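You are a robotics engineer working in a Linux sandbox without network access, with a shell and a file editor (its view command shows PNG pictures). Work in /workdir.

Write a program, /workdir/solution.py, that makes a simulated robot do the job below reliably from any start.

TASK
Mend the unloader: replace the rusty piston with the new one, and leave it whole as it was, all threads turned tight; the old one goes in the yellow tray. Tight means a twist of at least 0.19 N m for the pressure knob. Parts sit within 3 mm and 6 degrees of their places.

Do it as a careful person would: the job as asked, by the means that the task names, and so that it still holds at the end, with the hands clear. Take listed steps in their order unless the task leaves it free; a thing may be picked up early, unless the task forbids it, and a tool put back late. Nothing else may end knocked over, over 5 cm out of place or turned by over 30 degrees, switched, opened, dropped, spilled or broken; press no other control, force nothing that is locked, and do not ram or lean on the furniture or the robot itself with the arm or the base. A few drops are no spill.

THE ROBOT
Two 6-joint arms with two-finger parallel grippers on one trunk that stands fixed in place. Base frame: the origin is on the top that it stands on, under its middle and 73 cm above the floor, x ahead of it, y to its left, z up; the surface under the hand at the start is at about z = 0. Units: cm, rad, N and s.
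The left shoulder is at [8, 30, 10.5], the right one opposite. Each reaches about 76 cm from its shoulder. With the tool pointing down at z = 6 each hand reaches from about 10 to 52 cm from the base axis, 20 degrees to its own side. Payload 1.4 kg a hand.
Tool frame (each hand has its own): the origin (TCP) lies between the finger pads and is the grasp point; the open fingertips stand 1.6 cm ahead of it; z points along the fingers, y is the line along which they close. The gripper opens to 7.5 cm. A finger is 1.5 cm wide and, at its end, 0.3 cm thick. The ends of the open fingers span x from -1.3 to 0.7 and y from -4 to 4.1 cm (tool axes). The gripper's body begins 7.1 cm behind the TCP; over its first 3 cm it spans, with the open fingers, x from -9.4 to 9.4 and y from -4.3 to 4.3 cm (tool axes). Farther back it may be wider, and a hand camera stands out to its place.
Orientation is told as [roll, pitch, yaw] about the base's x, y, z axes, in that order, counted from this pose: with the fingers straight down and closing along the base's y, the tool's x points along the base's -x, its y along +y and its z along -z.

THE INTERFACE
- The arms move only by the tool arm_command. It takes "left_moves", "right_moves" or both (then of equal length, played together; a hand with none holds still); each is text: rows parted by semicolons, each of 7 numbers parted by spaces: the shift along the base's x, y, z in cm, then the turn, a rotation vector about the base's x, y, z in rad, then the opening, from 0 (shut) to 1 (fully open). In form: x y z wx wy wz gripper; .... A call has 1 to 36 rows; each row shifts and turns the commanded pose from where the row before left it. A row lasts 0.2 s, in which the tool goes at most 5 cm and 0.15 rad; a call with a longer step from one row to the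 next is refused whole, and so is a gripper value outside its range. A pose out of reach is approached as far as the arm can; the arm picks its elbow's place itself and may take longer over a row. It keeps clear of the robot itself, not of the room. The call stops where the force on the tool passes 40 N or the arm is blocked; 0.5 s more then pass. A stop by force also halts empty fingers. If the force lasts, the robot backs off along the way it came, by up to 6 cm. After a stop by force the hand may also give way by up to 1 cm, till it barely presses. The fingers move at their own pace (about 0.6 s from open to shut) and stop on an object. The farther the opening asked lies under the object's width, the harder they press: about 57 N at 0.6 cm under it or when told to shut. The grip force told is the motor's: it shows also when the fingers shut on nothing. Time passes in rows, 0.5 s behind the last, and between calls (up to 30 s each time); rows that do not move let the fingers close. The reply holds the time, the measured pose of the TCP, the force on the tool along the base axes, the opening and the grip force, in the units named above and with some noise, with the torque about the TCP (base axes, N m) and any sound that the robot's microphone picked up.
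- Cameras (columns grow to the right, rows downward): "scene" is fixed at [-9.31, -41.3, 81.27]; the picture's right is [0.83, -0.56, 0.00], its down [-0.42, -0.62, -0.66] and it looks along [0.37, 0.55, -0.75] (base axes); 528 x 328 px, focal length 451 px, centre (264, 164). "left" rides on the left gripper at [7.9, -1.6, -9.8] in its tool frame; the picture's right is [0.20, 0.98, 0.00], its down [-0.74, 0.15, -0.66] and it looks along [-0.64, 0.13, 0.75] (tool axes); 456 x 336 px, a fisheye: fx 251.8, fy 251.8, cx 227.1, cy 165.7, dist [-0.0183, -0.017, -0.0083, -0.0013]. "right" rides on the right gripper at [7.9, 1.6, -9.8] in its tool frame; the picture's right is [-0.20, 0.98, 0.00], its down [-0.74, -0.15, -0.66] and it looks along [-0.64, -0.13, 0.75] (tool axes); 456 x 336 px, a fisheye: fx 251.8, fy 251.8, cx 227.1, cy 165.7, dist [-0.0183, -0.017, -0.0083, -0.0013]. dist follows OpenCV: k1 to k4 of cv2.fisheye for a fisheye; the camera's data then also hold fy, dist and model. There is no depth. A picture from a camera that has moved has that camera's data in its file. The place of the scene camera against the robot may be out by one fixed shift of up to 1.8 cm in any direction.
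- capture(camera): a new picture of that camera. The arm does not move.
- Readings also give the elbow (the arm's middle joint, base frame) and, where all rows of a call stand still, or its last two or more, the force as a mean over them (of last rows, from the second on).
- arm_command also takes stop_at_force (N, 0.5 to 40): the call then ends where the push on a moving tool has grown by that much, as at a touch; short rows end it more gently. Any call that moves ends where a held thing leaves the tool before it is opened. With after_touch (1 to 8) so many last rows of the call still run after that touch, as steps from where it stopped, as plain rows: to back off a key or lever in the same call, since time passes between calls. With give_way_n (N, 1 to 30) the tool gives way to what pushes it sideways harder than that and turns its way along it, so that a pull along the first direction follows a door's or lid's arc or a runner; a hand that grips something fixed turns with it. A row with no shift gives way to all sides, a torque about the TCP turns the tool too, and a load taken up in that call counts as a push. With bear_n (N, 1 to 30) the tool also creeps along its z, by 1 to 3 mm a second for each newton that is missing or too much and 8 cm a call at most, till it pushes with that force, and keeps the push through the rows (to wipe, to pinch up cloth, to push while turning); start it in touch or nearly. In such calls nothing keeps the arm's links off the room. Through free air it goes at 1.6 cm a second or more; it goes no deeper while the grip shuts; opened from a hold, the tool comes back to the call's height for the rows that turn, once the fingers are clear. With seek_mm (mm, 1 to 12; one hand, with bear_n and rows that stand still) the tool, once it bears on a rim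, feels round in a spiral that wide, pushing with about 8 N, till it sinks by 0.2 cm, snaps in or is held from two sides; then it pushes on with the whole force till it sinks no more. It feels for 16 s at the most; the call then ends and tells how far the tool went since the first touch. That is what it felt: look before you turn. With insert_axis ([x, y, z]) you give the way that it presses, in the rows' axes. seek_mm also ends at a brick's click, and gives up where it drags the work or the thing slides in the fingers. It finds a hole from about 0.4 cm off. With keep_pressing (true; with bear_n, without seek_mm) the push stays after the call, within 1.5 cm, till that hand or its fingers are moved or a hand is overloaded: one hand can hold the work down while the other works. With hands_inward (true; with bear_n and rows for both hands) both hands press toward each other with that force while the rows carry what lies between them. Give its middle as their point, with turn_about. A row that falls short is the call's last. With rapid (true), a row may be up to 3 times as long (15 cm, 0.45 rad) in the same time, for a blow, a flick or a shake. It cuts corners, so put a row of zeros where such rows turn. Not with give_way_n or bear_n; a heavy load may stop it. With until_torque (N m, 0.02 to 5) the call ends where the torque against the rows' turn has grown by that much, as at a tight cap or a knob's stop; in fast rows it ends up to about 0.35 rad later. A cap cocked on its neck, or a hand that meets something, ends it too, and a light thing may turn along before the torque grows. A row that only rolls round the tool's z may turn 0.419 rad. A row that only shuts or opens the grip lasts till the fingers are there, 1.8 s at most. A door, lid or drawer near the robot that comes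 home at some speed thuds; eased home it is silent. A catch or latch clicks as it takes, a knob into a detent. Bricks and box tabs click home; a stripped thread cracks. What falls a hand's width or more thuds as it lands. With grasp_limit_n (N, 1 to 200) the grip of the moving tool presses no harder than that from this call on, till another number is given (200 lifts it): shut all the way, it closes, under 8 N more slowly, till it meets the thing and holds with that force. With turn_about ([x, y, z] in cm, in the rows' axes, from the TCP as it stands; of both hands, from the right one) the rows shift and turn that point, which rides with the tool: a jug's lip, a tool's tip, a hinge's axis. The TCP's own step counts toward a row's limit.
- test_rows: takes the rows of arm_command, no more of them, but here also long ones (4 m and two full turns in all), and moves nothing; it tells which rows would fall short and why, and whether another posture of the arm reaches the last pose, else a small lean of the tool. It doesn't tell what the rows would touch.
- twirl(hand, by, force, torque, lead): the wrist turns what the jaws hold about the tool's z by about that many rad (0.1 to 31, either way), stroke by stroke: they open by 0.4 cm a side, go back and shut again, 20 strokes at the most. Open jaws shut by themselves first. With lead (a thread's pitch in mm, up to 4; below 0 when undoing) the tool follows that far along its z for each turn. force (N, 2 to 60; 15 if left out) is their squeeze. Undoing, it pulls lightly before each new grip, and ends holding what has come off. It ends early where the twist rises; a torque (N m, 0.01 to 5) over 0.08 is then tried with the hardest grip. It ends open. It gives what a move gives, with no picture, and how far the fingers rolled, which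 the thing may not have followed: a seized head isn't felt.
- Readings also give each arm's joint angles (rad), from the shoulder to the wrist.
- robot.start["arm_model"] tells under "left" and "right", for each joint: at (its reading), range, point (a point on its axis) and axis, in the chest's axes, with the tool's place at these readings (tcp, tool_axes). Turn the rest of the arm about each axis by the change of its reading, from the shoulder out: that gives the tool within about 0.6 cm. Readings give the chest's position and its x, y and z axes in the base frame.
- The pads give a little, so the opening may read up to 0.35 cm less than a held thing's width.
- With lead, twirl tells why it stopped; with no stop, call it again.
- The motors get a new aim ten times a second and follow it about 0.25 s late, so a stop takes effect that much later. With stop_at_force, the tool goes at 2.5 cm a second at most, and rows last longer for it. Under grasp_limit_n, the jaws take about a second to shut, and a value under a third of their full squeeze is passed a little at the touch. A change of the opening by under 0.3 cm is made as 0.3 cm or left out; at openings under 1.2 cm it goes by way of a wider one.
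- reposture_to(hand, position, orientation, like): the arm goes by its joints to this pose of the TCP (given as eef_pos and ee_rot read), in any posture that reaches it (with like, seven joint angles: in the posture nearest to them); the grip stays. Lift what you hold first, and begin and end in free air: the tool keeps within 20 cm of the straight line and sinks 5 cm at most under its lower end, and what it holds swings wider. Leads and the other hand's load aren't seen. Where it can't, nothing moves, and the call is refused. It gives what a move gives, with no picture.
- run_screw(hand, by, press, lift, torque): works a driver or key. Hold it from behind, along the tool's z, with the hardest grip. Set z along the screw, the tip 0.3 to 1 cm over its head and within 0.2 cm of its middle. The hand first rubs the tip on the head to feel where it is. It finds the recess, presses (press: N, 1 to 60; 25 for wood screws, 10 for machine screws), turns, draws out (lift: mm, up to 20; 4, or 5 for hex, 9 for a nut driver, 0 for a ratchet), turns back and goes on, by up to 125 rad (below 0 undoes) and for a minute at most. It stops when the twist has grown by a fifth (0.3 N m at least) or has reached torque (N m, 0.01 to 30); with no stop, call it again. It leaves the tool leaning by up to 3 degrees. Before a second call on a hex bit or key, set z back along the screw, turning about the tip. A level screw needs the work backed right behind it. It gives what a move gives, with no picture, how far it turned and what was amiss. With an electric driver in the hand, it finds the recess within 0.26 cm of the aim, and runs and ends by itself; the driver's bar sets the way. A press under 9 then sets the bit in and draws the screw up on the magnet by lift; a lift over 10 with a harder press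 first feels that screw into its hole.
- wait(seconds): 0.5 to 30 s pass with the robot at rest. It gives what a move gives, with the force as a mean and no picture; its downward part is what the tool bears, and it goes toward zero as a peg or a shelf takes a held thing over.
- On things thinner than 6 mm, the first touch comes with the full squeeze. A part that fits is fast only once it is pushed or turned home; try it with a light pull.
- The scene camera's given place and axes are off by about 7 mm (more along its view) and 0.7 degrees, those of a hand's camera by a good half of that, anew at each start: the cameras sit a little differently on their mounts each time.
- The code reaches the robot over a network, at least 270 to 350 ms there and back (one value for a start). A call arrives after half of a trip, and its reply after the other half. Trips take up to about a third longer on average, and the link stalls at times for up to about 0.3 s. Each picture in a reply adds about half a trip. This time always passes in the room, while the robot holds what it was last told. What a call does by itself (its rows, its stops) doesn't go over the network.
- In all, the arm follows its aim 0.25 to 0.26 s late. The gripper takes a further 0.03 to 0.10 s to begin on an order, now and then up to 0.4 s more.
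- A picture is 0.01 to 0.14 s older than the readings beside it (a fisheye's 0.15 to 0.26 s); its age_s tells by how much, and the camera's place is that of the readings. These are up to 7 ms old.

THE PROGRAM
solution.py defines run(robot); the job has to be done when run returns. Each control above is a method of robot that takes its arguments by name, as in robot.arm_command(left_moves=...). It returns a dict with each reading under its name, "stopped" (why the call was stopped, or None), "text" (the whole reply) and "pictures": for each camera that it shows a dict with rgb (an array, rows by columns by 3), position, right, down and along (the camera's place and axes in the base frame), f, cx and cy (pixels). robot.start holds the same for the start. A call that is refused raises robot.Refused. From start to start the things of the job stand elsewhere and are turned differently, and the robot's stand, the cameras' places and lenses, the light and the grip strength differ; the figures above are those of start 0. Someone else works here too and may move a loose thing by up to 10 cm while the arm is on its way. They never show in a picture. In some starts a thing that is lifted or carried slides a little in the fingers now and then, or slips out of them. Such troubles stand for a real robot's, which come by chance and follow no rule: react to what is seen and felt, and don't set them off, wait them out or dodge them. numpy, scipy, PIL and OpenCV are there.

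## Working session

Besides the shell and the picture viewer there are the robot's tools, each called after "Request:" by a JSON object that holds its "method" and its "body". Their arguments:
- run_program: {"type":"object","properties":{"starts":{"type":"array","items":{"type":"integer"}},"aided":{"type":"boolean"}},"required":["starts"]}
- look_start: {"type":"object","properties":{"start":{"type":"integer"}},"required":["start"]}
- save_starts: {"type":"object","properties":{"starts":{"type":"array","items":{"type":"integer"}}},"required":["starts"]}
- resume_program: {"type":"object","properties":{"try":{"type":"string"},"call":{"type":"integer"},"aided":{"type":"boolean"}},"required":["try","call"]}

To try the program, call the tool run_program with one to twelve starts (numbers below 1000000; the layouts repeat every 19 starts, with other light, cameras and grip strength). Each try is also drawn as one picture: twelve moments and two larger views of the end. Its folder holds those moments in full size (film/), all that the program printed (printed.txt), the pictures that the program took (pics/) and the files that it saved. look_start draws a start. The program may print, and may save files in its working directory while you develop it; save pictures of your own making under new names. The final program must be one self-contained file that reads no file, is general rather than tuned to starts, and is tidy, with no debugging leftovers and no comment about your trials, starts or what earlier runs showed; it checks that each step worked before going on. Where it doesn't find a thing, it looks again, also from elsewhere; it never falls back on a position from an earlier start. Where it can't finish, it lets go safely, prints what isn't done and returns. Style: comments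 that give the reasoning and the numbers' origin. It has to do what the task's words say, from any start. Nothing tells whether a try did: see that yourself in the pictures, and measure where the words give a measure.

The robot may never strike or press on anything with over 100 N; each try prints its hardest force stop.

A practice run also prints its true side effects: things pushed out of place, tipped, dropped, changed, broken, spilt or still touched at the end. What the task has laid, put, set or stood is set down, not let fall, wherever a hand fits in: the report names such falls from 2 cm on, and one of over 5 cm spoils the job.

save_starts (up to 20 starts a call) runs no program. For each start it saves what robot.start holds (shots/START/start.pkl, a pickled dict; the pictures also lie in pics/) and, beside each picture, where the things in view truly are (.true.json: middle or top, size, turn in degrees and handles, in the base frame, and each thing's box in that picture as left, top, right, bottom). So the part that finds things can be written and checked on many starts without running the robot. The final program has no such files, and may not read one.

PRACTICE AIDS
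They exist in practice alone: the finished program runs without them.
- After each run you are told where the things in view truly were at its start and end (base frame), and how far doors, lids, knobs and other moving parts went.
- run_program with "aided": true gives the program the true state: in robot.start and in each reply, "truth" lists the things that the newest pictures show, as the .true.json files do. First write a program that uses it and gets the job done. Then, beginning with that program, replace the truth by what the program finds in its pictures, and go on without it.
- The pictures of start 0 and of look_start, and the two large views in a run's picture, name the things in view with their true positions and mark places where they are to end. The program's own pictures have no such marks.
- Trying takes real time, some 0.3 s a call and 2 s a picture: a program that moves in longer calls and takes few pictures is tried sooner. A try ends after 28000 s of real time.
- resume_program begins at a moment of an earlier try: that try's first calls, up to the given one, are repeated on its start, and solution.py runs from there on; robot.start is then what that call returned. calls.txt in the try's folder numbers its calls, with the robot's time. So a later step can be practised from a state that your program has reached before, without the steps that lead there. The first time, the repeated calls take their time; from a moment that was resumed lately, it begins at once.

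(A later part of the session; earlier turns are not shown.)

```bash
cd /workdir; cat src/10_basics.py src/40_arm.py
```

```text
"""Replace the rusty piston of the unloader valve and put the valve together again.

From the bottom up the valve is: body, piston, guide, spring, knob (see its leaflet).
Only the knob has a thread; the other parts lie loose under it.

The joint readings are degrees off and the parts fit within 2 mm, so each arm is
first calibrated on the valve with its own camera. After that every grasp and every
fit is aimed by a close picture, ended by touch and checked before the next step.

Lengths are in cm and angles in rad, in the base frame unless a comment says otherwise.
Sizes of things were measured in calibrated close pictures and by the grip's opening.
"""
from collections import namedtuple
from contextlib import suppress
from copy import copy
from dataclasses import dataclass
from itertools import chain, islice, product

import cv2
import numpy as np
from scipy.optimize import least_squares
from scipy.spatial.transform import Rotation


class Failed(Exception):
    """The job cannot go on."""


class Blocked(Failed):
    """A hand does not get where it should."""


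class Lost(Exception):
    """A part has left the fingers, or is not where it was thought to be. Tells where that was."""


# ---------------------------------------------------------------------------- geometry

X, Y, UP = np.eye(3)
TOOL_DOWN = np.diag([-1.0, 1.0, -1.0])  # the tool's axes at roll = pitch = yaw = 0


def turn(vector):
    """The matrix of a rotation vector."""
    return cv2.Rodrigues(np.asarray(vector, float))[0]


def turn_of(matrix):
    """The rotation vector of a matrix."""
    return cv2.Rodrigues(matrix)[0].ravel()


def length(vectors):
    return np.linalg.norm(vectors, axis=-1)


def unit(vectors):
    return vectors / (length(vectors)[..., None] + 1e-12)


def at(place, z):
    """The point over or under a place at height z."""
    return np.array([place[0], place[1], z], float)


def apart(a, b):
    """The level distance between places."""
    return length(np.asarray(a)[..., :2] - np.asarray(b)[..., :2])


def wrapped(angle, period=2 * np.pi):
    return (angle + period / 2) % period - period / 2


def heading(angle):
    return np.stack([np.cos(angle), np.sin(angle), np.zeros_like(angle)], -1)


def direction(vector):
    return np.arctan2(vector[1], vector[0])


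def grid(xs, ys, zs=(0.0,)):
    return np.stack(np.meshgrid(xs, ys, zs, indexing="ij"), -1).reshape(-1, 3).astype(float)


def span(half, step):
    """Evenly spaced values from -half to half."""
    return np.linspace(-half, half, 2 * round(half / step) + 1)


@dataclass
class Solid:
    """A stack of cylinders, each (radius, from, to) along an axis that starts at the foot."""

    sections: tuple
    foot: np.ndarray
    axis: np.ndarray

    @property
    def middle(self):
        return self.foot + max(high for _, _, high in self.sections) / 2 * self.axis

    @property
    def tilt(self):
        return np.arccos(np.clip(self.axis[2], -1, 1))

    def in_axes(self, position, axes):
        return Solid(self.sections, (self.foot - position) @ axes, self.axis @ axes)

    def from_axes(self, position, axes):
        return Solid(self.sections, position + axes @ self.foot, axes @ self.axis)

    def extent(self, direction):
        """How far it reaches from its middle along a direction."""
        cosine = self.axis @ direction
        return (self.foot - self.middle) @ direction + max(
            end * cosine + radius * np.sqrt(max(1 - cosine ** 2, 0)) for radius, *ends in self.sections for end in ends)

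    def _split(self, vectors):
        along = vectors @ self.axis
        return along, vectors - along[..., None] * self.axis

    def distance(self, points):
        """How far each point lies outside (below 0: inside)."""
        along, across = self._split(points - self.foot)
        gaps = []
        for radius, low, high in self.sections:
            out = np.stack([length(across) - radius, np.maximum(low - along, along - high)], -1)
            gaps.append(length(np.maximum(out, 0)) + np.minimum(out.max(-1), 0))
        return np.min(gaps, 0)

    def crosses(self, eye, points, margin=0.0, beyond=False):
        """Which sight lines meet the solid before their point (with beyond: anywhere)."""
        eye_along, eye_across = self._split(eye - self.foot)
        along, across = self._split(points - eye)
        along = np.where(abs(along) < 1e-9, 1e-9, along)
        nearest = -(across @ eye_across) / (length(across) ** 2 + 1e-12)
        met = np.zeros(along.shape, bool)
        for radius, low, high in self.sections:
            a, b = (low - margin - eye_along) / along, (high + margin - eye_along) / along
            first = np.maximum(np.minimum(a, b), 0)
            last = np.minimum(np.maximum(a, b), np.inf if beyond else 1)
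            gap = length(eye_across + np.clip(nearest, first, last)[..., None] * across)
            met |= (first < last) & (gap < radius + margin)
        return met

    def skin(self):
        """Points on the rims, enough to keep the solid clear of other things."""
        side = unit(np.cross(self.axis, X if abs(self.axis[0]) < 0.7 else Y))
        ring = heading(np.arange(12) * np.pi / 6) @ [side, np.cross(self.axis, side), self.axis]
        return np.vstack([self.foot + end * self.axis + radius * ring
                          for radius, *ends in self.sections for end in ends])


# -------------------------------------------------------------------------- the things

# Picture layers. A thing is higher in its layer than what lies round it. STEEL is the
# brightness with either sign, since polished steel mirrors whatever is near.
BRIGHT, DARK, RED, BLUE, YELLOW, GREEN, STEEL = range(7)


SPARE = 1.3  # what the open fingers leave on each side of a part


@dataclass(eq=False)
class Part:
    name: str
    sections: tuple  # cylinders (radius, from, to), counted from the foot
    layer: int  # the layer that its outline shows in
    marks: tuple  # circles on it, (radius, height, layer): the layer is higher above or within
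    tint: float  # its blue layer over its bright one
    sure: float  # the contrast from which an outline counts as the part
    tilts: tuple  # the angles from upright at which it can lie after a fall
    width: float  # what the grip reads on it
    hold: float  # height of the TCP over the foot in a grasp from above
    pinch: float  # how far from the foot a leaning hand takes it
    seat: float  # height of the foot when it sits in the valve
    entry: float  # height of the foot where the tightest fit begins
    clear: float  # height of the foot from which it is free to move sideways
    band: tuple = None  # a green ring round it: radius, from, to
    reversible: bool = False  # both ends are alike
    place: str = "valve"  # or "bench" (which takes in the tray), or "hand"
    solid: Solid = None  # where it is, if known and not in a hand

    @property
    def height(self):
        return max(high for _, _, high in self.sections)

    @property
    def opening(self):
        return 2 * (max(radius for radius, _, _ in self.sections) + SPARE)

    def placed(self, foot, axis=UP):
        return Solid(self.sections, np.asarray(foot, float), np.asarray(axis, float))

    def about(self, middle, axis):
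        return self.placed(middle - self.height / 2 * axis, axis)


PISTON = ((0.89, 0.0, 1.15), (0.57, 1.15, 4.3))
DISC_RADIUS, DISC_HEIGHT = 1.107, 5.95  # the red disc on the knob, over the knob's foot
NECK_TOP = 5.6
KNOB_SEAT = 4.4  # the knob's foot when it is screwed home
THREAD_TRAVEL, THREAD_PITCH = 0.6, 0.15
THREAD_TURN = 2 * np.pi * THREAD_TRAVEL / THREAD_PITCH  # four turns


def make_parts():
    """Knob, spring, guide, rusty piston and new piston.

    The fingertips stand 1.6 cm ahead of the TCP. The holds keep them 0.25 cm over the
    valve's neck (piston, guide), over the guide (spring) and 0.9 cm over the foot (knob).
    """
    piston = dict(sections=PISTON, tilts=(1.66,), width=1.1, hold=4.45, pinch=3.1,
                  seat=3.0, entry=NECK_TOP, clear=NECK_TOP)
    # The new piston mirrors the bench. What shows of it is its dark green O-ring and
    # the light on its chamfers.
    glints = ((0.89, 0.25, GREEN), (0.89, 0.36, DARK), (0.89, 0.82, BRIGHT), (0.89, 1.14, BRIGHT),
              (0.63, 1.15, DARK), (0.58, 4.17, BRIGHT), (0.48, 4.3, DARK))
    return (
        Part("knob", ((2.24, 0.0, 5.7), (1.8, 5.7, DISC_HEIGHT)), DARK, ((DISC_RADIUS, DISC_HEIGHT, RED),),
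             tint=0.0, sure=0.55, tilts=(np.pi / 2, np.pi), width=4.4, hold=2.5, pinch=3.8,
             seat=KNOB_SEAT + THREAD_TRAVEL, entry=NECK_TOP, clear=9.7),
        Part("spring", ((1.21, 0.0, 2.95), (1.27, 0.17, 2.83)), BLUE, ((0.92, 2.95, DARK),),
             tint=0.7, sure=0.45, tilts=(np.pi / 2,), width=2.55, hold=2.3, pinch=1.9,
             seat=6.5, entry=6.9, clear=7.4, reversible=True),
        Part("guide", ((0.95, 0.0, 0.7), (1.475, 0.7, 1.57), (0.85, 1.57, 1.95)), BRIGHT,
             ((0.61, 0.0, DARK), (1.475, 1.48, BRIGHT), (0.61, 1.95, DARK)),
             tint=-0.1, sure=0.5, tilts=(0.93, np.pi / 2, np.pi), width=2.88, hold=2.65, pinch=1.2,
             seat=4.8, entry=7.4, clear=7.4),
        Part("rusty piston", layer=DARK, marks=(), tint=-0.7, sure=0.5, **piston),
        Part("new piston", layer=STEEL, marks=glints, tint=0.0, sure=0.25, band=(0.89, 0.36, 0.72),
             place="bench", **piston),
    )


PLATE_HALF, PLATE_TOP = (3.215, 5.617), 0.3
WASHER_AT, WASHER_RADIUS = (2.2, 4.5, 0.515), 0.576
TRAY_HALF, TRAY_FLOOR, TRAY_RIM = (5.0, 6.5), 0.4, 2.2


@dataclass
class Valve:
    """The valve's body, bolted to the bench. Its ports lie along its own y."""

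    foot: np.ndarray
    yaw: float

    @property
    def axes(self):
        return turn(self.yaw * UP)

    def solids(self):
        ports = Solid(((1.35, -4.8, 4.8),), at(self.foot, 2.0), self.axes[:, 1])
        return [ports, Solid(((2.75, 0.6, 3.7), (2.1, 3.7, 4.4), (1.7, 4.4, NECK_TOP)), self.foot, UP)]


# ---------------------------------------------------------------------------- the hand

FULL_OPENING = 7.5
FINGERTIP = 1.6
# A finger's outline as its own camera sees it, in tool axes, with y counted from its pad:
# down the outer front edge, round the tip and back along the pad's rear edge.
FINGER_OUTLINE = np.array([
    [0.79, 2.14, -4.9], [0.8, 1.35, -3.0], [0.77, 0.66, -1.29], [0.74, 0.46, 0.0],
    [0.7, 0.21, 1.52], [0.56, -0.01, 1.59], [-0.43, -0.03, 1.54], [-1.76, -0.03, 0.0],
    [-3.05, 0.05, -1.5], [-4.37, 0.14, -3.0]])
HEEL_X, HEEL_Z = -9.4, -4.6  # where that rear edge ends, as the other hand's camera shows


def finger_section(z):
    """The rear edge (tool x) and the thickness of a finger, a wedge that flares to its heel, at tool z."""
    rear = np.interp(z, (HEEL_Z, -3.9, -3.0, FINGERTIP), (HEEL_X, -6.5, -4.4, -0.45))
    return rear, np.interp(z, FINGER_OUTLINE[:5, 2], FINGER_OUTLINE[:5, 1])


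def inside_hand(points, opening, margin):
    """Which points, in tool axes, lie within the fingers or the gripper's body."""
    x, y, z = np.moveaxis(points, -1, 0)
    rear, thickness = finger_section(z)
    out = abs(y) - opening / 2
    finger = ((z < FINGERTIP + margin) & (rear - margin < x) & (x < 0.8 + margin)
              & (-margin < out) & (out < thickness + margin))
    return finger | ((z < -5.0) & (x < 1.5) & (abs(y) < 7.0))


def hand_points(opening):
    """Points on the hand's skin in tool axes; the body's box is that of the robot's data."""
    points = []
    for z in (*np.linspace(FINGERTIP, HEEL_Z, 9), -5.8):
        rear, thickness = finger_section(z)
        pads = opening / 2 + np.array([0.0, thickness])
        points.append(grid(np.linspace(rear, 0.8, 2 + int(-rear)), np.r_[pads, -pads], [z]))
    points.append(grid(span(9.4, 1.2), span(4.3, 1.1), [-7.1]))
    points.append(grid([0.0, 9.4], span(4.3, 2.0), [-9.0, -11.0]))  # the camera
    points.append(grid([-9.4, 0.0], span(4.3, 2.0), np.arange(-9.0, -22.0, -2.0)))  # the wrist
    return np.vstack(points)


def downward(pitch):
    """The way down in tool axes. With a pitch over 0 the camera's side is the low one."""
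    return np.array([np.sin(pitch), 0.0, np.cos(pitch)])


def finger_depth(pitch):
    return (FINGER_OUTLINE @ downward(pitch)).max()


def least_height(pitch):
    """How high the TCP has to stay over a floor, for the sake of the fingertips, the heels and the camera."""
    corners = np.array([[HEEL_X, 0.0, HEEL_Z], [9.4, 0.0, -7.1]])
    return max(finger_depth(pitch) + 0.15, (corners @ downward(pitch)).max() + 0.5)


def landing(part, load):
    """The tool's pitch for setting a load (a Solid in tool axes) down, and the tilt that it then has.

    That is the most upright of its resting tilts that the hand can give it. None of the
    parts tips over from 0.2 rad, so that much may be left for it to rock the rest of the way.
    """
    upright, by_its_ends = np.arctan2(-load.axis[0], -load.axis[2]), abs(load.axis[1]) > 0.5
    for tilt, lacking in product((0.0, *part.tilts), (0.0, 0.1, 0.2)):
        pitch = upright - np.sign(upright) * (tilt + lacking)
        depth = load.middle @ downward(pitch) + load.extent(downward(pitch))
        if not by_its_ends and abs(pitch) < 0.9 and depth > least_height(pitch) - 0.1:
            return pitch, tilt
    return 0.0, part.tilts[0]


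# ----------------------------------------------------------------------------- the arms

NEAR_FOOT = 20.0  # nearer to its foot an arm may be in its own hand's way
TRANSIT = 7.0  # nothing travels lower, since the knob (6 cm) may have been moved into the way

# Where the hand's tip is (the TCP, or the foot of the part that it holds), how far the
# hand is turned from pointing away from its shoulder, and its tilt as a rotation vector.
Pose = namedtuple("Pose", "point spin tilt", defaults=[np.zeros(3)])
# A camera pose that the valve gave, how well it is known, and the joint angles read with it.
Sighting = namedtuple("Sighting", "eye axes whitening angles")


def lifted(pose, by):
    return pose._replace(point=pose.point + by * UP)


class Arm:
    """One arm: its model, the model's calibration, and its moves in true coordinates."""

    def __init__(self, robot, side):
        self.robot, self.side = robot, side
        model = robot.start["arm_model"][side]
        chest = np.array(robot.start["chest position"])
        self.joints = [n for n, (low, high) in enumerate(model["range"]) if high > low]
        self.home, self.limits, points, axes = (
            np.array(model[key], float)[self.joints] for key in ("at", "range", "point", "axis"))
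        self.pivots, self.hinges = points + chest, unit(axes)
        self.home_tool = (model["tcp"] + chest,
                          Rotation.from_matrix(np.transpose(model["tool_axes"])).as_matrix())
        self.base = self.pivots[0]

        self.other = None
        self.out = False  # only one arm is over the bench; the other keeps to its rest pose
        self.barred = []  # poses that the hand has failed to get to
        self.uncalibrate()
        self.empty()
        self.take_readings(robot.start)
        self.aim = self.read  # the commanded pose, in the readings' terms
        self.trim = np.zeros(6)  # how far it has to lie off the wanted pose, for sag and friction
        self.grip = self.opening

        picture, (position, axes) = robot.start["pictures"][side], self.read
        self.told_mount = ((picture["position"] - position) @ axes, axes.T @ picture_axes(picture))
        self.mount, self.first_view = self.told_mount, View(picture)

    # --- model

    def forward(self, angles):
        """The tool's position and axes at these joint angles, and the Jacobian."""
        spin, shift, hinges, pivots = np.eye(3), np.zeros(3), [], []
        for hinge, pivot, angle in zip(self.hinges, self.pivots, angles - self.home):
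            hinges.append(spin @ hinge)
            pivots.append(spin @ pivot + shift)
            spin = spin @ turn(hinge * angle)
            shift = pivots[-1] - spin @ pivot
        position = spin @ self.home_tool[0] + shift
        jacobian = np.hstack([np.cross(hinges, position - pivots), hinges]).T
        return position, spin @ self.home_tool[1], jacobian

    def inverse(self, position, axes):
        """The joint angles for a tool pose, and whether they reach it."""
        angles = self.home.copy()
        for joint, angle in ((0, self.bearing(position)), (5, self.spin_of(position, axes))):
            angles[joint] += angle * np.sign(self.hinges[joint][2])
        for _ in range(25):
            now, now_axes, jacobian = self.forward(angles)
            error = np.r_[position - now, turn_of(axes @ now_axes.T)]
            if length(error[:3]) < 1e-3 and length(error[3:]) < 1e-4:
                return angles, True
            step = np.linalg.lstsq(jacobian, error, rcond=None)[0]
            angles += step * min(1, 0.5 / abs(step).max())
        return angles, False

    def bearing(self, point):
        return direction(point - self.base)

    def spin_of(self, point, axes):
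        return wrapped(direction(np.cross(axes[:, 1], UP) - axes[:, 0]) - self.bearing(point))

    def tool(self, read=None):
        """The tool's true position and axes, now or at an earlier reading."""
        position, axes, _ = self.forward(self.inverse(*(read or self.read))[0] + self.offsets)
        return position + self.shift, axes

    def as_read(self, position, axes):
        """What the readings show when the tool truly is at this pose."""
        return self.forward(self.inverse(position - self.shift, axes)[0] - self.offsets)[:2]

    def uncalibrate(self):
        self.offsets, self.shift = np.zeros(6), np.zeros(3)  # the errors of the readings
        self.sightings = []

    def calibrate(self, valve):
        """Find the joint offsets and the shift that explain all sightings of the valve."""
        pivot = at(valve.foot, NECK_TOP)
        # The wrist's joints carry the error of several degrees that the robot's data tell of.
        # The first joint also takes up the error in the valve's yaw.
        sigma = np.r_[np.radians([3.0, 0.5, 0.5, 4.0, 2.5, 2.5]), 4.0, 4.0, 4.0]

        def misses(scaled):
            errors, rows = scaled * sigma, [scaled]
            for sighting in self.sightings:
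                position, axes, _ = self.forward(sighting.angles + errors[:6])
                spin = axes @ self.mount[1] @ sighting.axes.T
                seems = position + errors[6:] + axes @ self.mount[0] + spin @ (pivot - sighting.eye)
                rows.append(sighting.whitening @ np.r_[seems - pivot, turn_of(spin)])
            return np.concatenate(rows)

        result = least_squares(misses, np.r_[self.offsets, self.shift] / sigma, loss="soft_l1", f_scale=2.0)
        self.offsets, self.shift = np.split(result.x * sigma, [6])

    def rebase(self, valve):
        """The valve as this arm's readings place it, which beats the first picture's guess.

        So the valve takes over the turn and the level shift that the calibration gave the arm.
        """
        way, yaw = valve.foot - self.tool()[0], -self.offsets[0] * self.hinges[0][2]
        self.offsets[0] = 0.0
        self.shift += at(self.read[0] - self.tool()[0], 0.0)
        return Valve(at(self.read[0] + turn(yaw * UP) @ way, 0.0), valve.yaw + yaw)

    def note_sighting(self, view, information):
        # Play in the joints leaves about 0.6 mm and 0.15 degrees that no offset explains.
        spread = np.linalg.inv(information + 1e-3 * np.eye(6)) + np.diag(np.repeat([0.06, 0.003], 3) ** 2)
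        whitening = np.linalg.cholesky(np.linalg.inv(spread)).T
        self.sightings.append(Sighting(view.eye, view.axes, whitening, self.inverse(*self.read)[0]))

    # --- poses of the tip

    def empty(self):
        self.load, self.pitch, self.tip = None, 0.0, np.zeros(3)

    def hold(self, part, load):
        """Note the Solid in the fingers (tool axes).

        Poses now tell where its underside is, and count as untilted at the pitch for setting it down.
        """
        self.load, self.pitch = load, landing(part, load)[0]
        self.tip = load.middle + load.extent(downward(self.pitch)) * downward(self.pitch)

    def tool_at(self, pose):
        axes = (turn(pose.tilt) @ turn((self.bearing(pose.point) + pose.spin) * UP)
                @ TOOL_DOWN @ turn(-self.pitch * Y))
        return pose.point - axes @ self.tip, axes

    def pose(self):
        position, axes = self.tool()
        point, axes = position + axes @ self.tip, axes @ turn(self.pitch * Y)
        tilt = unit(np.cross(axes[:, 2], UP)) * np.arccos(np.clip(-axes[2, 2], -1, 1))
        return Pose(point, self.spin_of(point, turn(-tilt) @ axes), tilt)

    def slack(self, pose):
        """How far the joints stay from their limits at a pose (below 0: out of reach)."""
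        position, axes = self.tool_at(pose)
        angles, reached = self.inverse(position - self.shift, axes)
        angles -= self.offsets
        return min((angles - self.limits[:, 0]).min(), (self.limits[:, 1] - angles).min()) if reached else -0.15

    def leaned(self, pose, most):
        """The pose with the outward lean that it needs to be reached, or None beyond the most.

        The wrist cannot point the fingers straight down high above the bench or far out.
        """
        lean = 0.0
        while lean <= most:
            tried = pose._replace(tilt=pose.tilt + lean * np.cross(heading(self.bearing(pose.point)), UP))
            lacking = 0.035 - self.slack(tried)
            if lacking <= 0:
                return tried
            lean += np.clip(0.7 * lacking, 0.008, 0.1)
        return None

    def path(self, start, end, step=2.5, lean=0.8, angle=0.13):
        """Poses, one for each row, along a line that bends only round the arm's foot; None if out of reach."""
        swing = end.spin + self.bearing(end.point) - start.spin - self.bearing(start.point)
        count = int(np.ceil(max(length(end.point - start.point) / step, 1,
                                np.hypot(swing, length(end.tilt - start.tilt)) / angle)))
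        poses = []
        least = min(apart(start.point, self.base), apart(end.point, self.base), NEAR_FOOT)
        for share in np.arange(1, count + 1) / count:
            point, spin, tilt = (a + share * (b - a) for a, b in zip(start, end))
            point += max(least - apart(point, self.base), 0.0) * heading(self.bearing(point))
            poses.append(self.leaned(Pose(point, spin, tilt), lean))
            if poses[-1] is None:
                return None
        return poses

    def skin(self, pose, opening=None, slide=0.0):
        """Points on the hand and on what it holds, at a pose; also where that is if it slides down so far."""
        position, axes = self.tool_at(pose)
        points = position + hand_points(self.opening if opening is None else opening) @ axes.T
        if self.load is None:
            return points
        load = self.load.from_axes(position, axes).skin()
        return np.vstack([points, load, load - slide * UP])

    @property
    def slide(self):
        """How far the load may slide down in the fingers and still be held: about half its height."""
        return 0.0 if self.load is None else self.load.extent(downward(self.pitch))

    def held(self):
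        """The Solid in the fingers, in the base frame."""
        return self.load.from_axes(*self.tool())

    # --- commands

    def take_readings(self, reply):
        def reading(name):
            return np.array(reply[f"{self.side}_{name}"], float)

        self.read = reading("eef_pos"), Rotation.from_euler("xyz", reading("ee_rot")).as_matrix() @ TOOL_DOWN
        self.opening, self.twist = float(reading("opening")), reading("wrist_torque")[2]

    def moves(self, rows):
        return {f"{self.side}_moves": ";".join(
            " ".join(f"{number:.5f}" for number in [*row, self.grip / FULL_OPENING]) for row in rows)}

    def steps_to(self, poses):
        """The shifts and turns that take the command through poses, and the command then."""
        steps, aim = [], self.aim
        for pose in poses:
            position, axes = self.as_read(*self.tool_at(pose))
            before, aim = aim, (position + self.trim[:3], turn(self.trim[3:]) @ axes)
            steps.append(np.r_[aim[0] - before[0], turn_of(aim[1] @ before[1].T)])
        return steps, aim

    def permits(self, pose):
        """Whether the hand can come down to a pose without meeting the robot itself; the robot knows."""
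        if any(apart(pose.point, bar.point) < 2.0 and abs(pose.spin - bar.spin) < 0.2 for bar in self.barred):
            return False
        over = lifted(pose, max(TRANSIT + FINGERTIP - pose.point[2], 0.0))
        legs = [self.path(self.pose(), over, step=8.0, angle=0.5), self.path(over, pose, step=4.0)]
        if None in legs:
            return False
        answer = self.robot.test_rows(**self.moves(self.steps_to(chain(*legs))[0]))["text"]
        return ("robot's body" if self.other.out else "would meet") not in answer  # that one will make way

    def send(self, rows, **options):
        """Play rows of shifts and turns. False if they were stopped or fell short."""
        for first in range(0, len(rows), 36):
            reply = self.robot.arm_command(**self.moves(rows[first:first + 36]), **options)
            self.take_readings(reply)
            whole = not reply["stopped"] and "out of reach" not in reply["text"]
            if not whole:
                self.aim = self.read  # the robot has done the same
            if self.load is not None and (self.opening < 0.5 or "left the tool" in reply["text"]):
                place = self.held().middle
                self.empty()
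                raise Lost(place)
            if not whole:
                return False
        return True

    def follow(self, poses, **options):
        """Move through the poses, a row for each unless that would be too long."""
        rows, longest = [], np.array([4.5, 0.4 if options.get("rapid") else 0.145])
        steps, self.aim = self.steps_to(poses)
        for step in steps:
            count = 1 + int(max(length(step.reshape(2, 3)) / longest))
            rows += [step / count] * count
        return self.send(rows, **options)

    def error(self, pose):
        """The shift and the turn that the hand lacks to a pose."""
        now, (position, axes) = self.tool(), self.tool_at(pose)
        return np.r_[position - now[0], turn_of(axes @ now[1].T)]

    def settle(self, pose, within, tries=5):
        """Trim the command until the tip is so near the pose; sticking joints need some tries."""
        for _ in range(tries):
            miss = self.pose().point - pose.point
            error = self.error(pose)
            if length(miss[:2]) < within and abs(miss[2]) < 1.3 * within and length(error[3:]) < 0.015:
                return
            unexplained = error - self.steps_to([pose])[0][0]
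            self.trim = np.clip(self.trim + unexplained, *np.outer([-1, 1], np.repeat([1.5, 0.06], 3)))
            self.follow([pose])

    def set_grip(self, opening, expected=None):
        self.grip = opening
        for _ in range(2):  # the fingers are sometimes late
            self.send([np.zeros(6)])
            if abs(self.opening - (expected or opening)) < 0.22:
                return True
        return False

    def look(self):
        picture = self.robot.capture(camera=self.side)["pictures"][self.side]
        # A picture tells the tool's latest pose through the camera's place.
        axes = picture_axes(picture) @ self.told_mount[1].T
        self.read = picture["position"] - axes @ self.told_mount[0], axes
        return self.placed(View(picture, self.mount, self.opening), self.tool())

    def view_from(self, pose):
        """A View that serves to tell what the camera would see from a pose."""
        view = self.placed(copy(self.first_view), self.tool_at(pose))
        view.opening = FULL_OPENING
        return view

    def placed(self, view, tool):
        view.mount = self.mount
        view.eye, view.axes = tool[0] + tool[1] @ self.mount[0], tool[1] @ self.mount[1]
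        return view
```

```bash
cd /workdir; cat harness.py; cat build.py; cat anom.py; python build.py dev 21:new:valve:0.9 25:new:valve:0.9 26:spring:steal:0 29:new:valve:0.9,guide:bench:0.9 30:guide:steal:0 31:knob:valve:0.9 33:knob:bench:0.9; python -c "import solution"
```

```text
# ======================= practice harness (never part of the final file) =======================
import pickle as _pk, contextlib as _cl, traceback as _tb, time as _tm, json as _js
np.set_printoptions(suppress=True,precision=2,linewidth=200)
_NAMES={'knob':'pressure knob','spring':'blue spring','guide':'piston guide','rusty piston':'rusty piston','new piston':'new piston'}
class _H: log=[]; truth={}; seen={}; job=None; t=0; valve=None; views=[]; n=0
class _Proxy:
    def __init__(s,r,replay=None):
        s.r=r; s.Refused=getattr(r,'Refused',Exception); s.replay=replay or []; s.start=s.replay.pop(0)[2] if replay else r.start
        _H.log.append(('start',{},s.start)); s.note(s.start)
    def note(s,o):
        if o.get('truth') is not None and o.get('pictures'):
            _H.seen={t['name']:t for t in o['truth'] if not(t['name']=='leaflet' and abs(t['centre'][1])>25)}; _H.truth.update(_H.seen)
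            if _H.valve is None and 'pressure knob' in _H.seen: _H.valve=at(_H.seen['pressure knob']['centre'],0)
    def __getattr__(s,name):
        def call(**kw):
            o=s.replay.pop(0)[2] if s.replay else getattr(s.r,name)(**kw)
            _H.n+=1; _H.log.append((name,kw,o)); s.note(o); _H.t=o.get('time',_H.t)
            if name=='arm_command':
                k='left' if 'left_moves' in kw else 'right'; rows=kw[k+'_moves'].split(';')
                a=_H.job and [a for a in _H.job.arms if a.side==k][0]
                extra=[x for x in o if 'out of reach' in x or 'sound' in x or 'heard' in x or 'microphone' in x]
                print(f'   #{_H.n} t{o["time"]} {k[0]} n{len(rows)} {o[k+"_eef_pos"]} {o[k+"_ee_rot"]} F{o[k+"_force"]} Tz{o[k+"_wrist_torque"][2]} op{o[k+"_opening"]}',('!! '+str(o['stopped'])) if o['stopped'] else '',('!! '+str([(x,o[x]) for x in extra])) if extra else '')
            return o
        return call
def _to_world(p): return np.array(p,float)-_H.valve+_H.job.bench.valve.foot
def _true(part,seen=True):
    t=(_H.seen if seen else _H.truth).get(_NAMES[part.name])
    return None if t is None else (_to_world(t['centre']),t['tilt'])
_HH={'new piston':2.2,'rusty piston':2.2,'spring':1.6,'guide':1.05,'knob':3.}
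def _mid(p,s): return s.foot+_HH[p.name]*s.axis
def _wrap(cls,name,after=None):
    f=getattr(cls,name)
    def g(*a,**k):
        nm=' '.join(getattr(x,'name',getattr(x,'side',x)) for x in a[1:] if isinstance(x,(Part,Arm,str)))
        if after is None: print(f'> {name} {nm} #{_H.n} t{_H.t}')
        r=f(*a,**k)
        if after: after(r,*a)
        return r
    setattr(cls,name,g)
def _after_look(v,job,*a):
    v.index=_H.n; arm=a[0] if a else None
    _H.views.append(dict(n=_H.n,eye=v.eye.copy(),axes=v.axes.copy(),mount=v.mount,opening=v.opening,side=arm and arm.side,tool=arm and arm.tool(),
        load=arm and arm.load and (arm.load.sections,arm.load.foot,arm.load.axis),
        parts=[(p.name,p.place,p.solid and (p.solid.foot,p.solid.axis)) for p in job.parts],
        bench=job.bench and dict(valve=(job.bench.valve.foot,job.bench.valve.yaw),tray=job.bench.tray and tuple(job.bench.tray),leaflet=tuple(job.bench.leaflet))))
    if arm is not None and arm.load is not None and _H.valve is not None:
        p=[p for p in job.parts if p.place=='hand'][0]; t=_true(p)
        if t: print(f'  HELD {p.name} #{_H.n} true-believed (tool axes)',(t[0]-_mid(p,arm.held()))@arm.tool()[1],'tilt',t[1],'believed',round(np.degrees(arm.held().tilt),1))
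def _after_valve(v,job,arm):
    d=_H.views[-1]; print('  VALVEFIX',v.eye-d['eye']); d['eye']=v.eye.copy(); d['tool']=arm.tool()
def _after_cal(r,job,arm): print('  CAL',arm.side,len(arm.sightings),'of',len(r),'dq',np.degrees(arm.offsets),'shift',arm.shift,'mount',arm.mount[0]-arm.told_mount[0])
def _after_survey(r,job):
    b=job.bench; print('  BENCH valve',b.valve.foot,round(b.valve.yaw,2),'main',job.main.side,'leaflet',b.leaflet.point,b.leaflet.normal,'tray',b.tray and (b.tray.centre,round(np.degrees(b.tray.yaw))))
    if _H.valve is not None:
        L=_H.truth.get('leaflet'); T=_H.truth.get('scrap')
        if L: n=heading(np.radians(L['yaw']+90)); print('  LEAFLET err',round((b.leaflet.point-(_to_world(L['centre'])-9.65*n))@n,1),L['yaw']+90,round(np.degrees(np.arcsin(b.leaflet.normal[1]))))
        if T and b.tray: print('  TRAY err',(b.tray.centre-_to_world(T['top']))[:2],(np.degrees(b.tray.yaw)-T['yaw']+90)%180-90)
for _n in 'bring take_from_valve take_from_bench park scrap insert unscrew screw_on lower_in wiggle survey rest recover locate locate_tray withdraw make_room restore'.split(): _wrap(Job,_n)
def _after_resight(r,job,view,part,*a):
    t=_true(part) if _H.valve is not None else None
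    print('  PART',part.name,f'#{_H.n}',(t[0]-_mid(part,part.solid)) if t else '[0 0 0] unseen','tilt',t and t[1],'believed',round(np.degrees(part.solid.tilt)),'same' if r is True or r is np.True_ else 'CHANGED','at',part.solid.middle)
def _after_locate(r,job,part,*a):
    if r: _after_resight(True,job,None,part)
_wrap(Job,'resight',_after_resight); _wrap(Job,'locate',_after_locate)
_wrap(Job,'look',_after_look); _wrap(Job,'scene',_after_look); _wrap(Job,'look_at_valve',_after_valve); _wrap(Job,'calibrate',_after_cal); _wrap(Job,'survey',_after_survey)
def _log(name,fmt):
    f=globals()[name]
    def g(*a,**k):
        r=f(*a,**k); m=fmt(r,*a,**k)
        if m: print('  '+m)
        return r
    globals()[name]=g
_log('plan_grasp',lambda r,b,arms,p,s,direct=False: None if direct else f'GRASP {p.name} '+('None' if r is None else f'{r.arm.side} spin {wrapped(r.yaw-r.arm.bearing(s.middle)):.2f} pitch {r.pitch} op {r.opening:.1f}'))
_log('parking_pose',lambda r,b,arm,p,arms: f'SPOT {p.name} {r and (r.point,round(r.spin,2))} pitch {arm.pitch:.2f}')
_log('find_load',lambda r,v,p,s,ax: length(r.middle-s.middle)>.33 and f'SLID {p.name} #{_H.n} {(r.middle-s.middle)@ax}')
_log('find_in_valve',lambda r,v,p,b,*a: f'INVALVE {p.name} #{_H.n} {r[0]:.2f} {r[1] and r[1].foot-b.valve.foot}')
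_log('find_part',lambda r,v,p,b,near,radius,**k: (r[1] is not None or 'fallen' not in k) and f'FOUND {p.name} #{_H.n} r{radius} {r[0]:.2f} {r[1] and (r[1].middle,round(np.degrees(r[1].tilt)))}')
# deliberate drops: drop=<part>:<goal>:<tilt>
_travel=Job.travel
import os as _os
_START=int(_os.getcwd().split('start')[-1]) if 'start' in _os.getcwd() else -1
for _m in list(MODE):
    if _m.startswith(f'{_START}:'): MODE+=['drop='+x for x in _m.split(':',1)[1].split(',')]
def _t(job,arm,goal):
    _travel(job,arm,goal)
    for m in list(MODE):
        if m.startswith('drop=') and arm.load is not None:
            name,g,tilt=m[5:].split(':'); part,goal_=job.steps[0]
            if part.name.split()[0]==name and g==goal_:
                MODE.remove(m); print('  DROP',m); rng=np.random.default_rng(_H.n); pose=arm.pose()
                if float(tilt):
                    if g=='valve': pose=pose._replace(point=pose.point+7*unit(at(arm.base,0)-at(pose.point,0))); job.straight(arm,pose,2.5)
                    for _ in range(30):
                        yaw=rng.uniform(-1.6,1.6); p=Pose(at(pose.point,5 if g=='valve' else 4),yaw,-float(tilt)*rng.choice([-1,1])*heading(arm.bearing(pose.point)+yaw+np.pi/2))
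                        if arm.slack(p)>.05 and job.bench.clearance(arm.skin(p,7))>.8 and route(job.bench,arm,p): _travel(job,arm,p); break
                place=arm.held().middle; arm.empty(); arm.set_grip(part.opening); raise Lost(place)
Job.travel=_t
_bring=Job.bring
def _b(job,part,goal):
    _bring(job,part,goal)
    m=f'drop={part.name.split()[0]}:steal:0'
    if goal=='valve' and m in MODE:
        MODE.remove(m); print('  DROP',m); seated=part.solid; _bring(job,part,'bench'); part.place,part.solid='valve',seated
Job.bring=_b
_init=Job.__init__
def _i(s,r): _H.job=None; _init(s,r); _H.job=s
Job.__init__=_i
_run=run
def run(robot):
    replay=None
    for m in MODE:
        if m.startswith('replay='): f,n=m[7:].split(':'); replay=_pk.load(open(f'/workdir/{f}/log.pkl','rb'))['log'][:int(n)+1]
    with open('out.txt','w',buffering=1) as h, _cl.redirect_stdout(h):
        t0=_tm.process_time()
        try: _run(_Proxy(robot,replay)); print('END')
        except Exception: print('CRASH',_tb.format_exc())
        finally:
            print('cpu',round(_tm.process_time()-t0),'t',_H.t,'calls',_H.n)
            _pk.dump(dict(log=_H.log,views=_H.views,valve=_H.valve),open('log.pkl','wb'))
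    print([l.strip()[:150] for l in open('out.txt') if not l.startswith((' ','>'))][-3:])
import glob,sys
src=''.join(open(f).read() for f in sorted(glob.glob('/workdir/src/*.py')))
open('/workdir/sol.py','w').write(src)
if len(sys.argv)>1:
    if sys.argv[1]=='final': open('/workdir/solution.py','w').write(src)
    else: open('/workdir/solution.py','w').write(src+f'\nMODE={sys.argv[1:]!r}\n'+open('/workdir/harness.py').read())
import sys,re,glob,numpy as np
for d in sys.argv[1:]:
    step='';cnt={};last='';out=[];nw=0
    for l in open(d+'/out.txt'):
        l=l.rstrip()
        if l.startswith('> ') and l.split()[1] in('take_from_valve','take_from_bench','park','scrap','insert','recover'): step=l.replace('_from','')
        if l.startswith('> wiggle'): nw+=1
        m=re.search(r'\[([^\]]*)\]',l)
        if l.startswith('  HELD'):
            v=np.array(m.group(1).split(),float); t=float(l.split('tilt')[1].split()[0])
            if abs(v).max()>.4 or abs(t-float(l.split()[-1]))>6: out.append(step[2:28]+' | '+l.replace('true-believed (tool axes)',''))
        if l.startswith('  PART'):
            v=np.array(m.group(1).split(),float)
            if 'CHANGED' in l or abs(v).max()>1.2 or ('unseen' not in l and abs(float(l.split('tilt')[1].split()[0])-float(l.split('believed')[1].split()[0]))>12): out.append(step[2:28]+' | '+l)
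        if l.startswith('  VALVEFIX'):
            v=np.array(m.group(1).split(),float)
            if abs(v).max()>.3: out.append(step[2:28]+' | '+l)
        if l.startswith(('  SLID','  DROP','> recover','Stopped','CRASH')) or (l.startswith('  GRASP') and 'pitch 0.0' not in l): out.append(step[2:28]+' | '+l)
        if l.startswith('> insert') or l.startswith('> take') or l.startswith('> park'): cnt[l.split()[1][:4]]=cnt.get(l.split()[1][:4],0)+1
        if l.startswith('  INVALVE') and float(l.split('#')[1].split()[1])<.4: out.append(l)
        if l.startswith('cpu'): last=l
        if '!!' in l: out.append(step[2:28]+' | '+l[:22]+l[l.index('F['):][:150])
        if l.startswith('  LEAFLET') and abs(float(l.split()[2]))>1: out.append(l)
        if l.startswith('  TRAY') and abs(np.array(m.group(1).split(),float)).max()>.9: out.append(l)
        if l.startswith('  CAL') and l.split()[2]!=l.split()[4]: out.append(l[:20])
    print(d,'wiggles',nw,cnt,last); print('\n'.join('   '+o for o in out)) if out else 0
```

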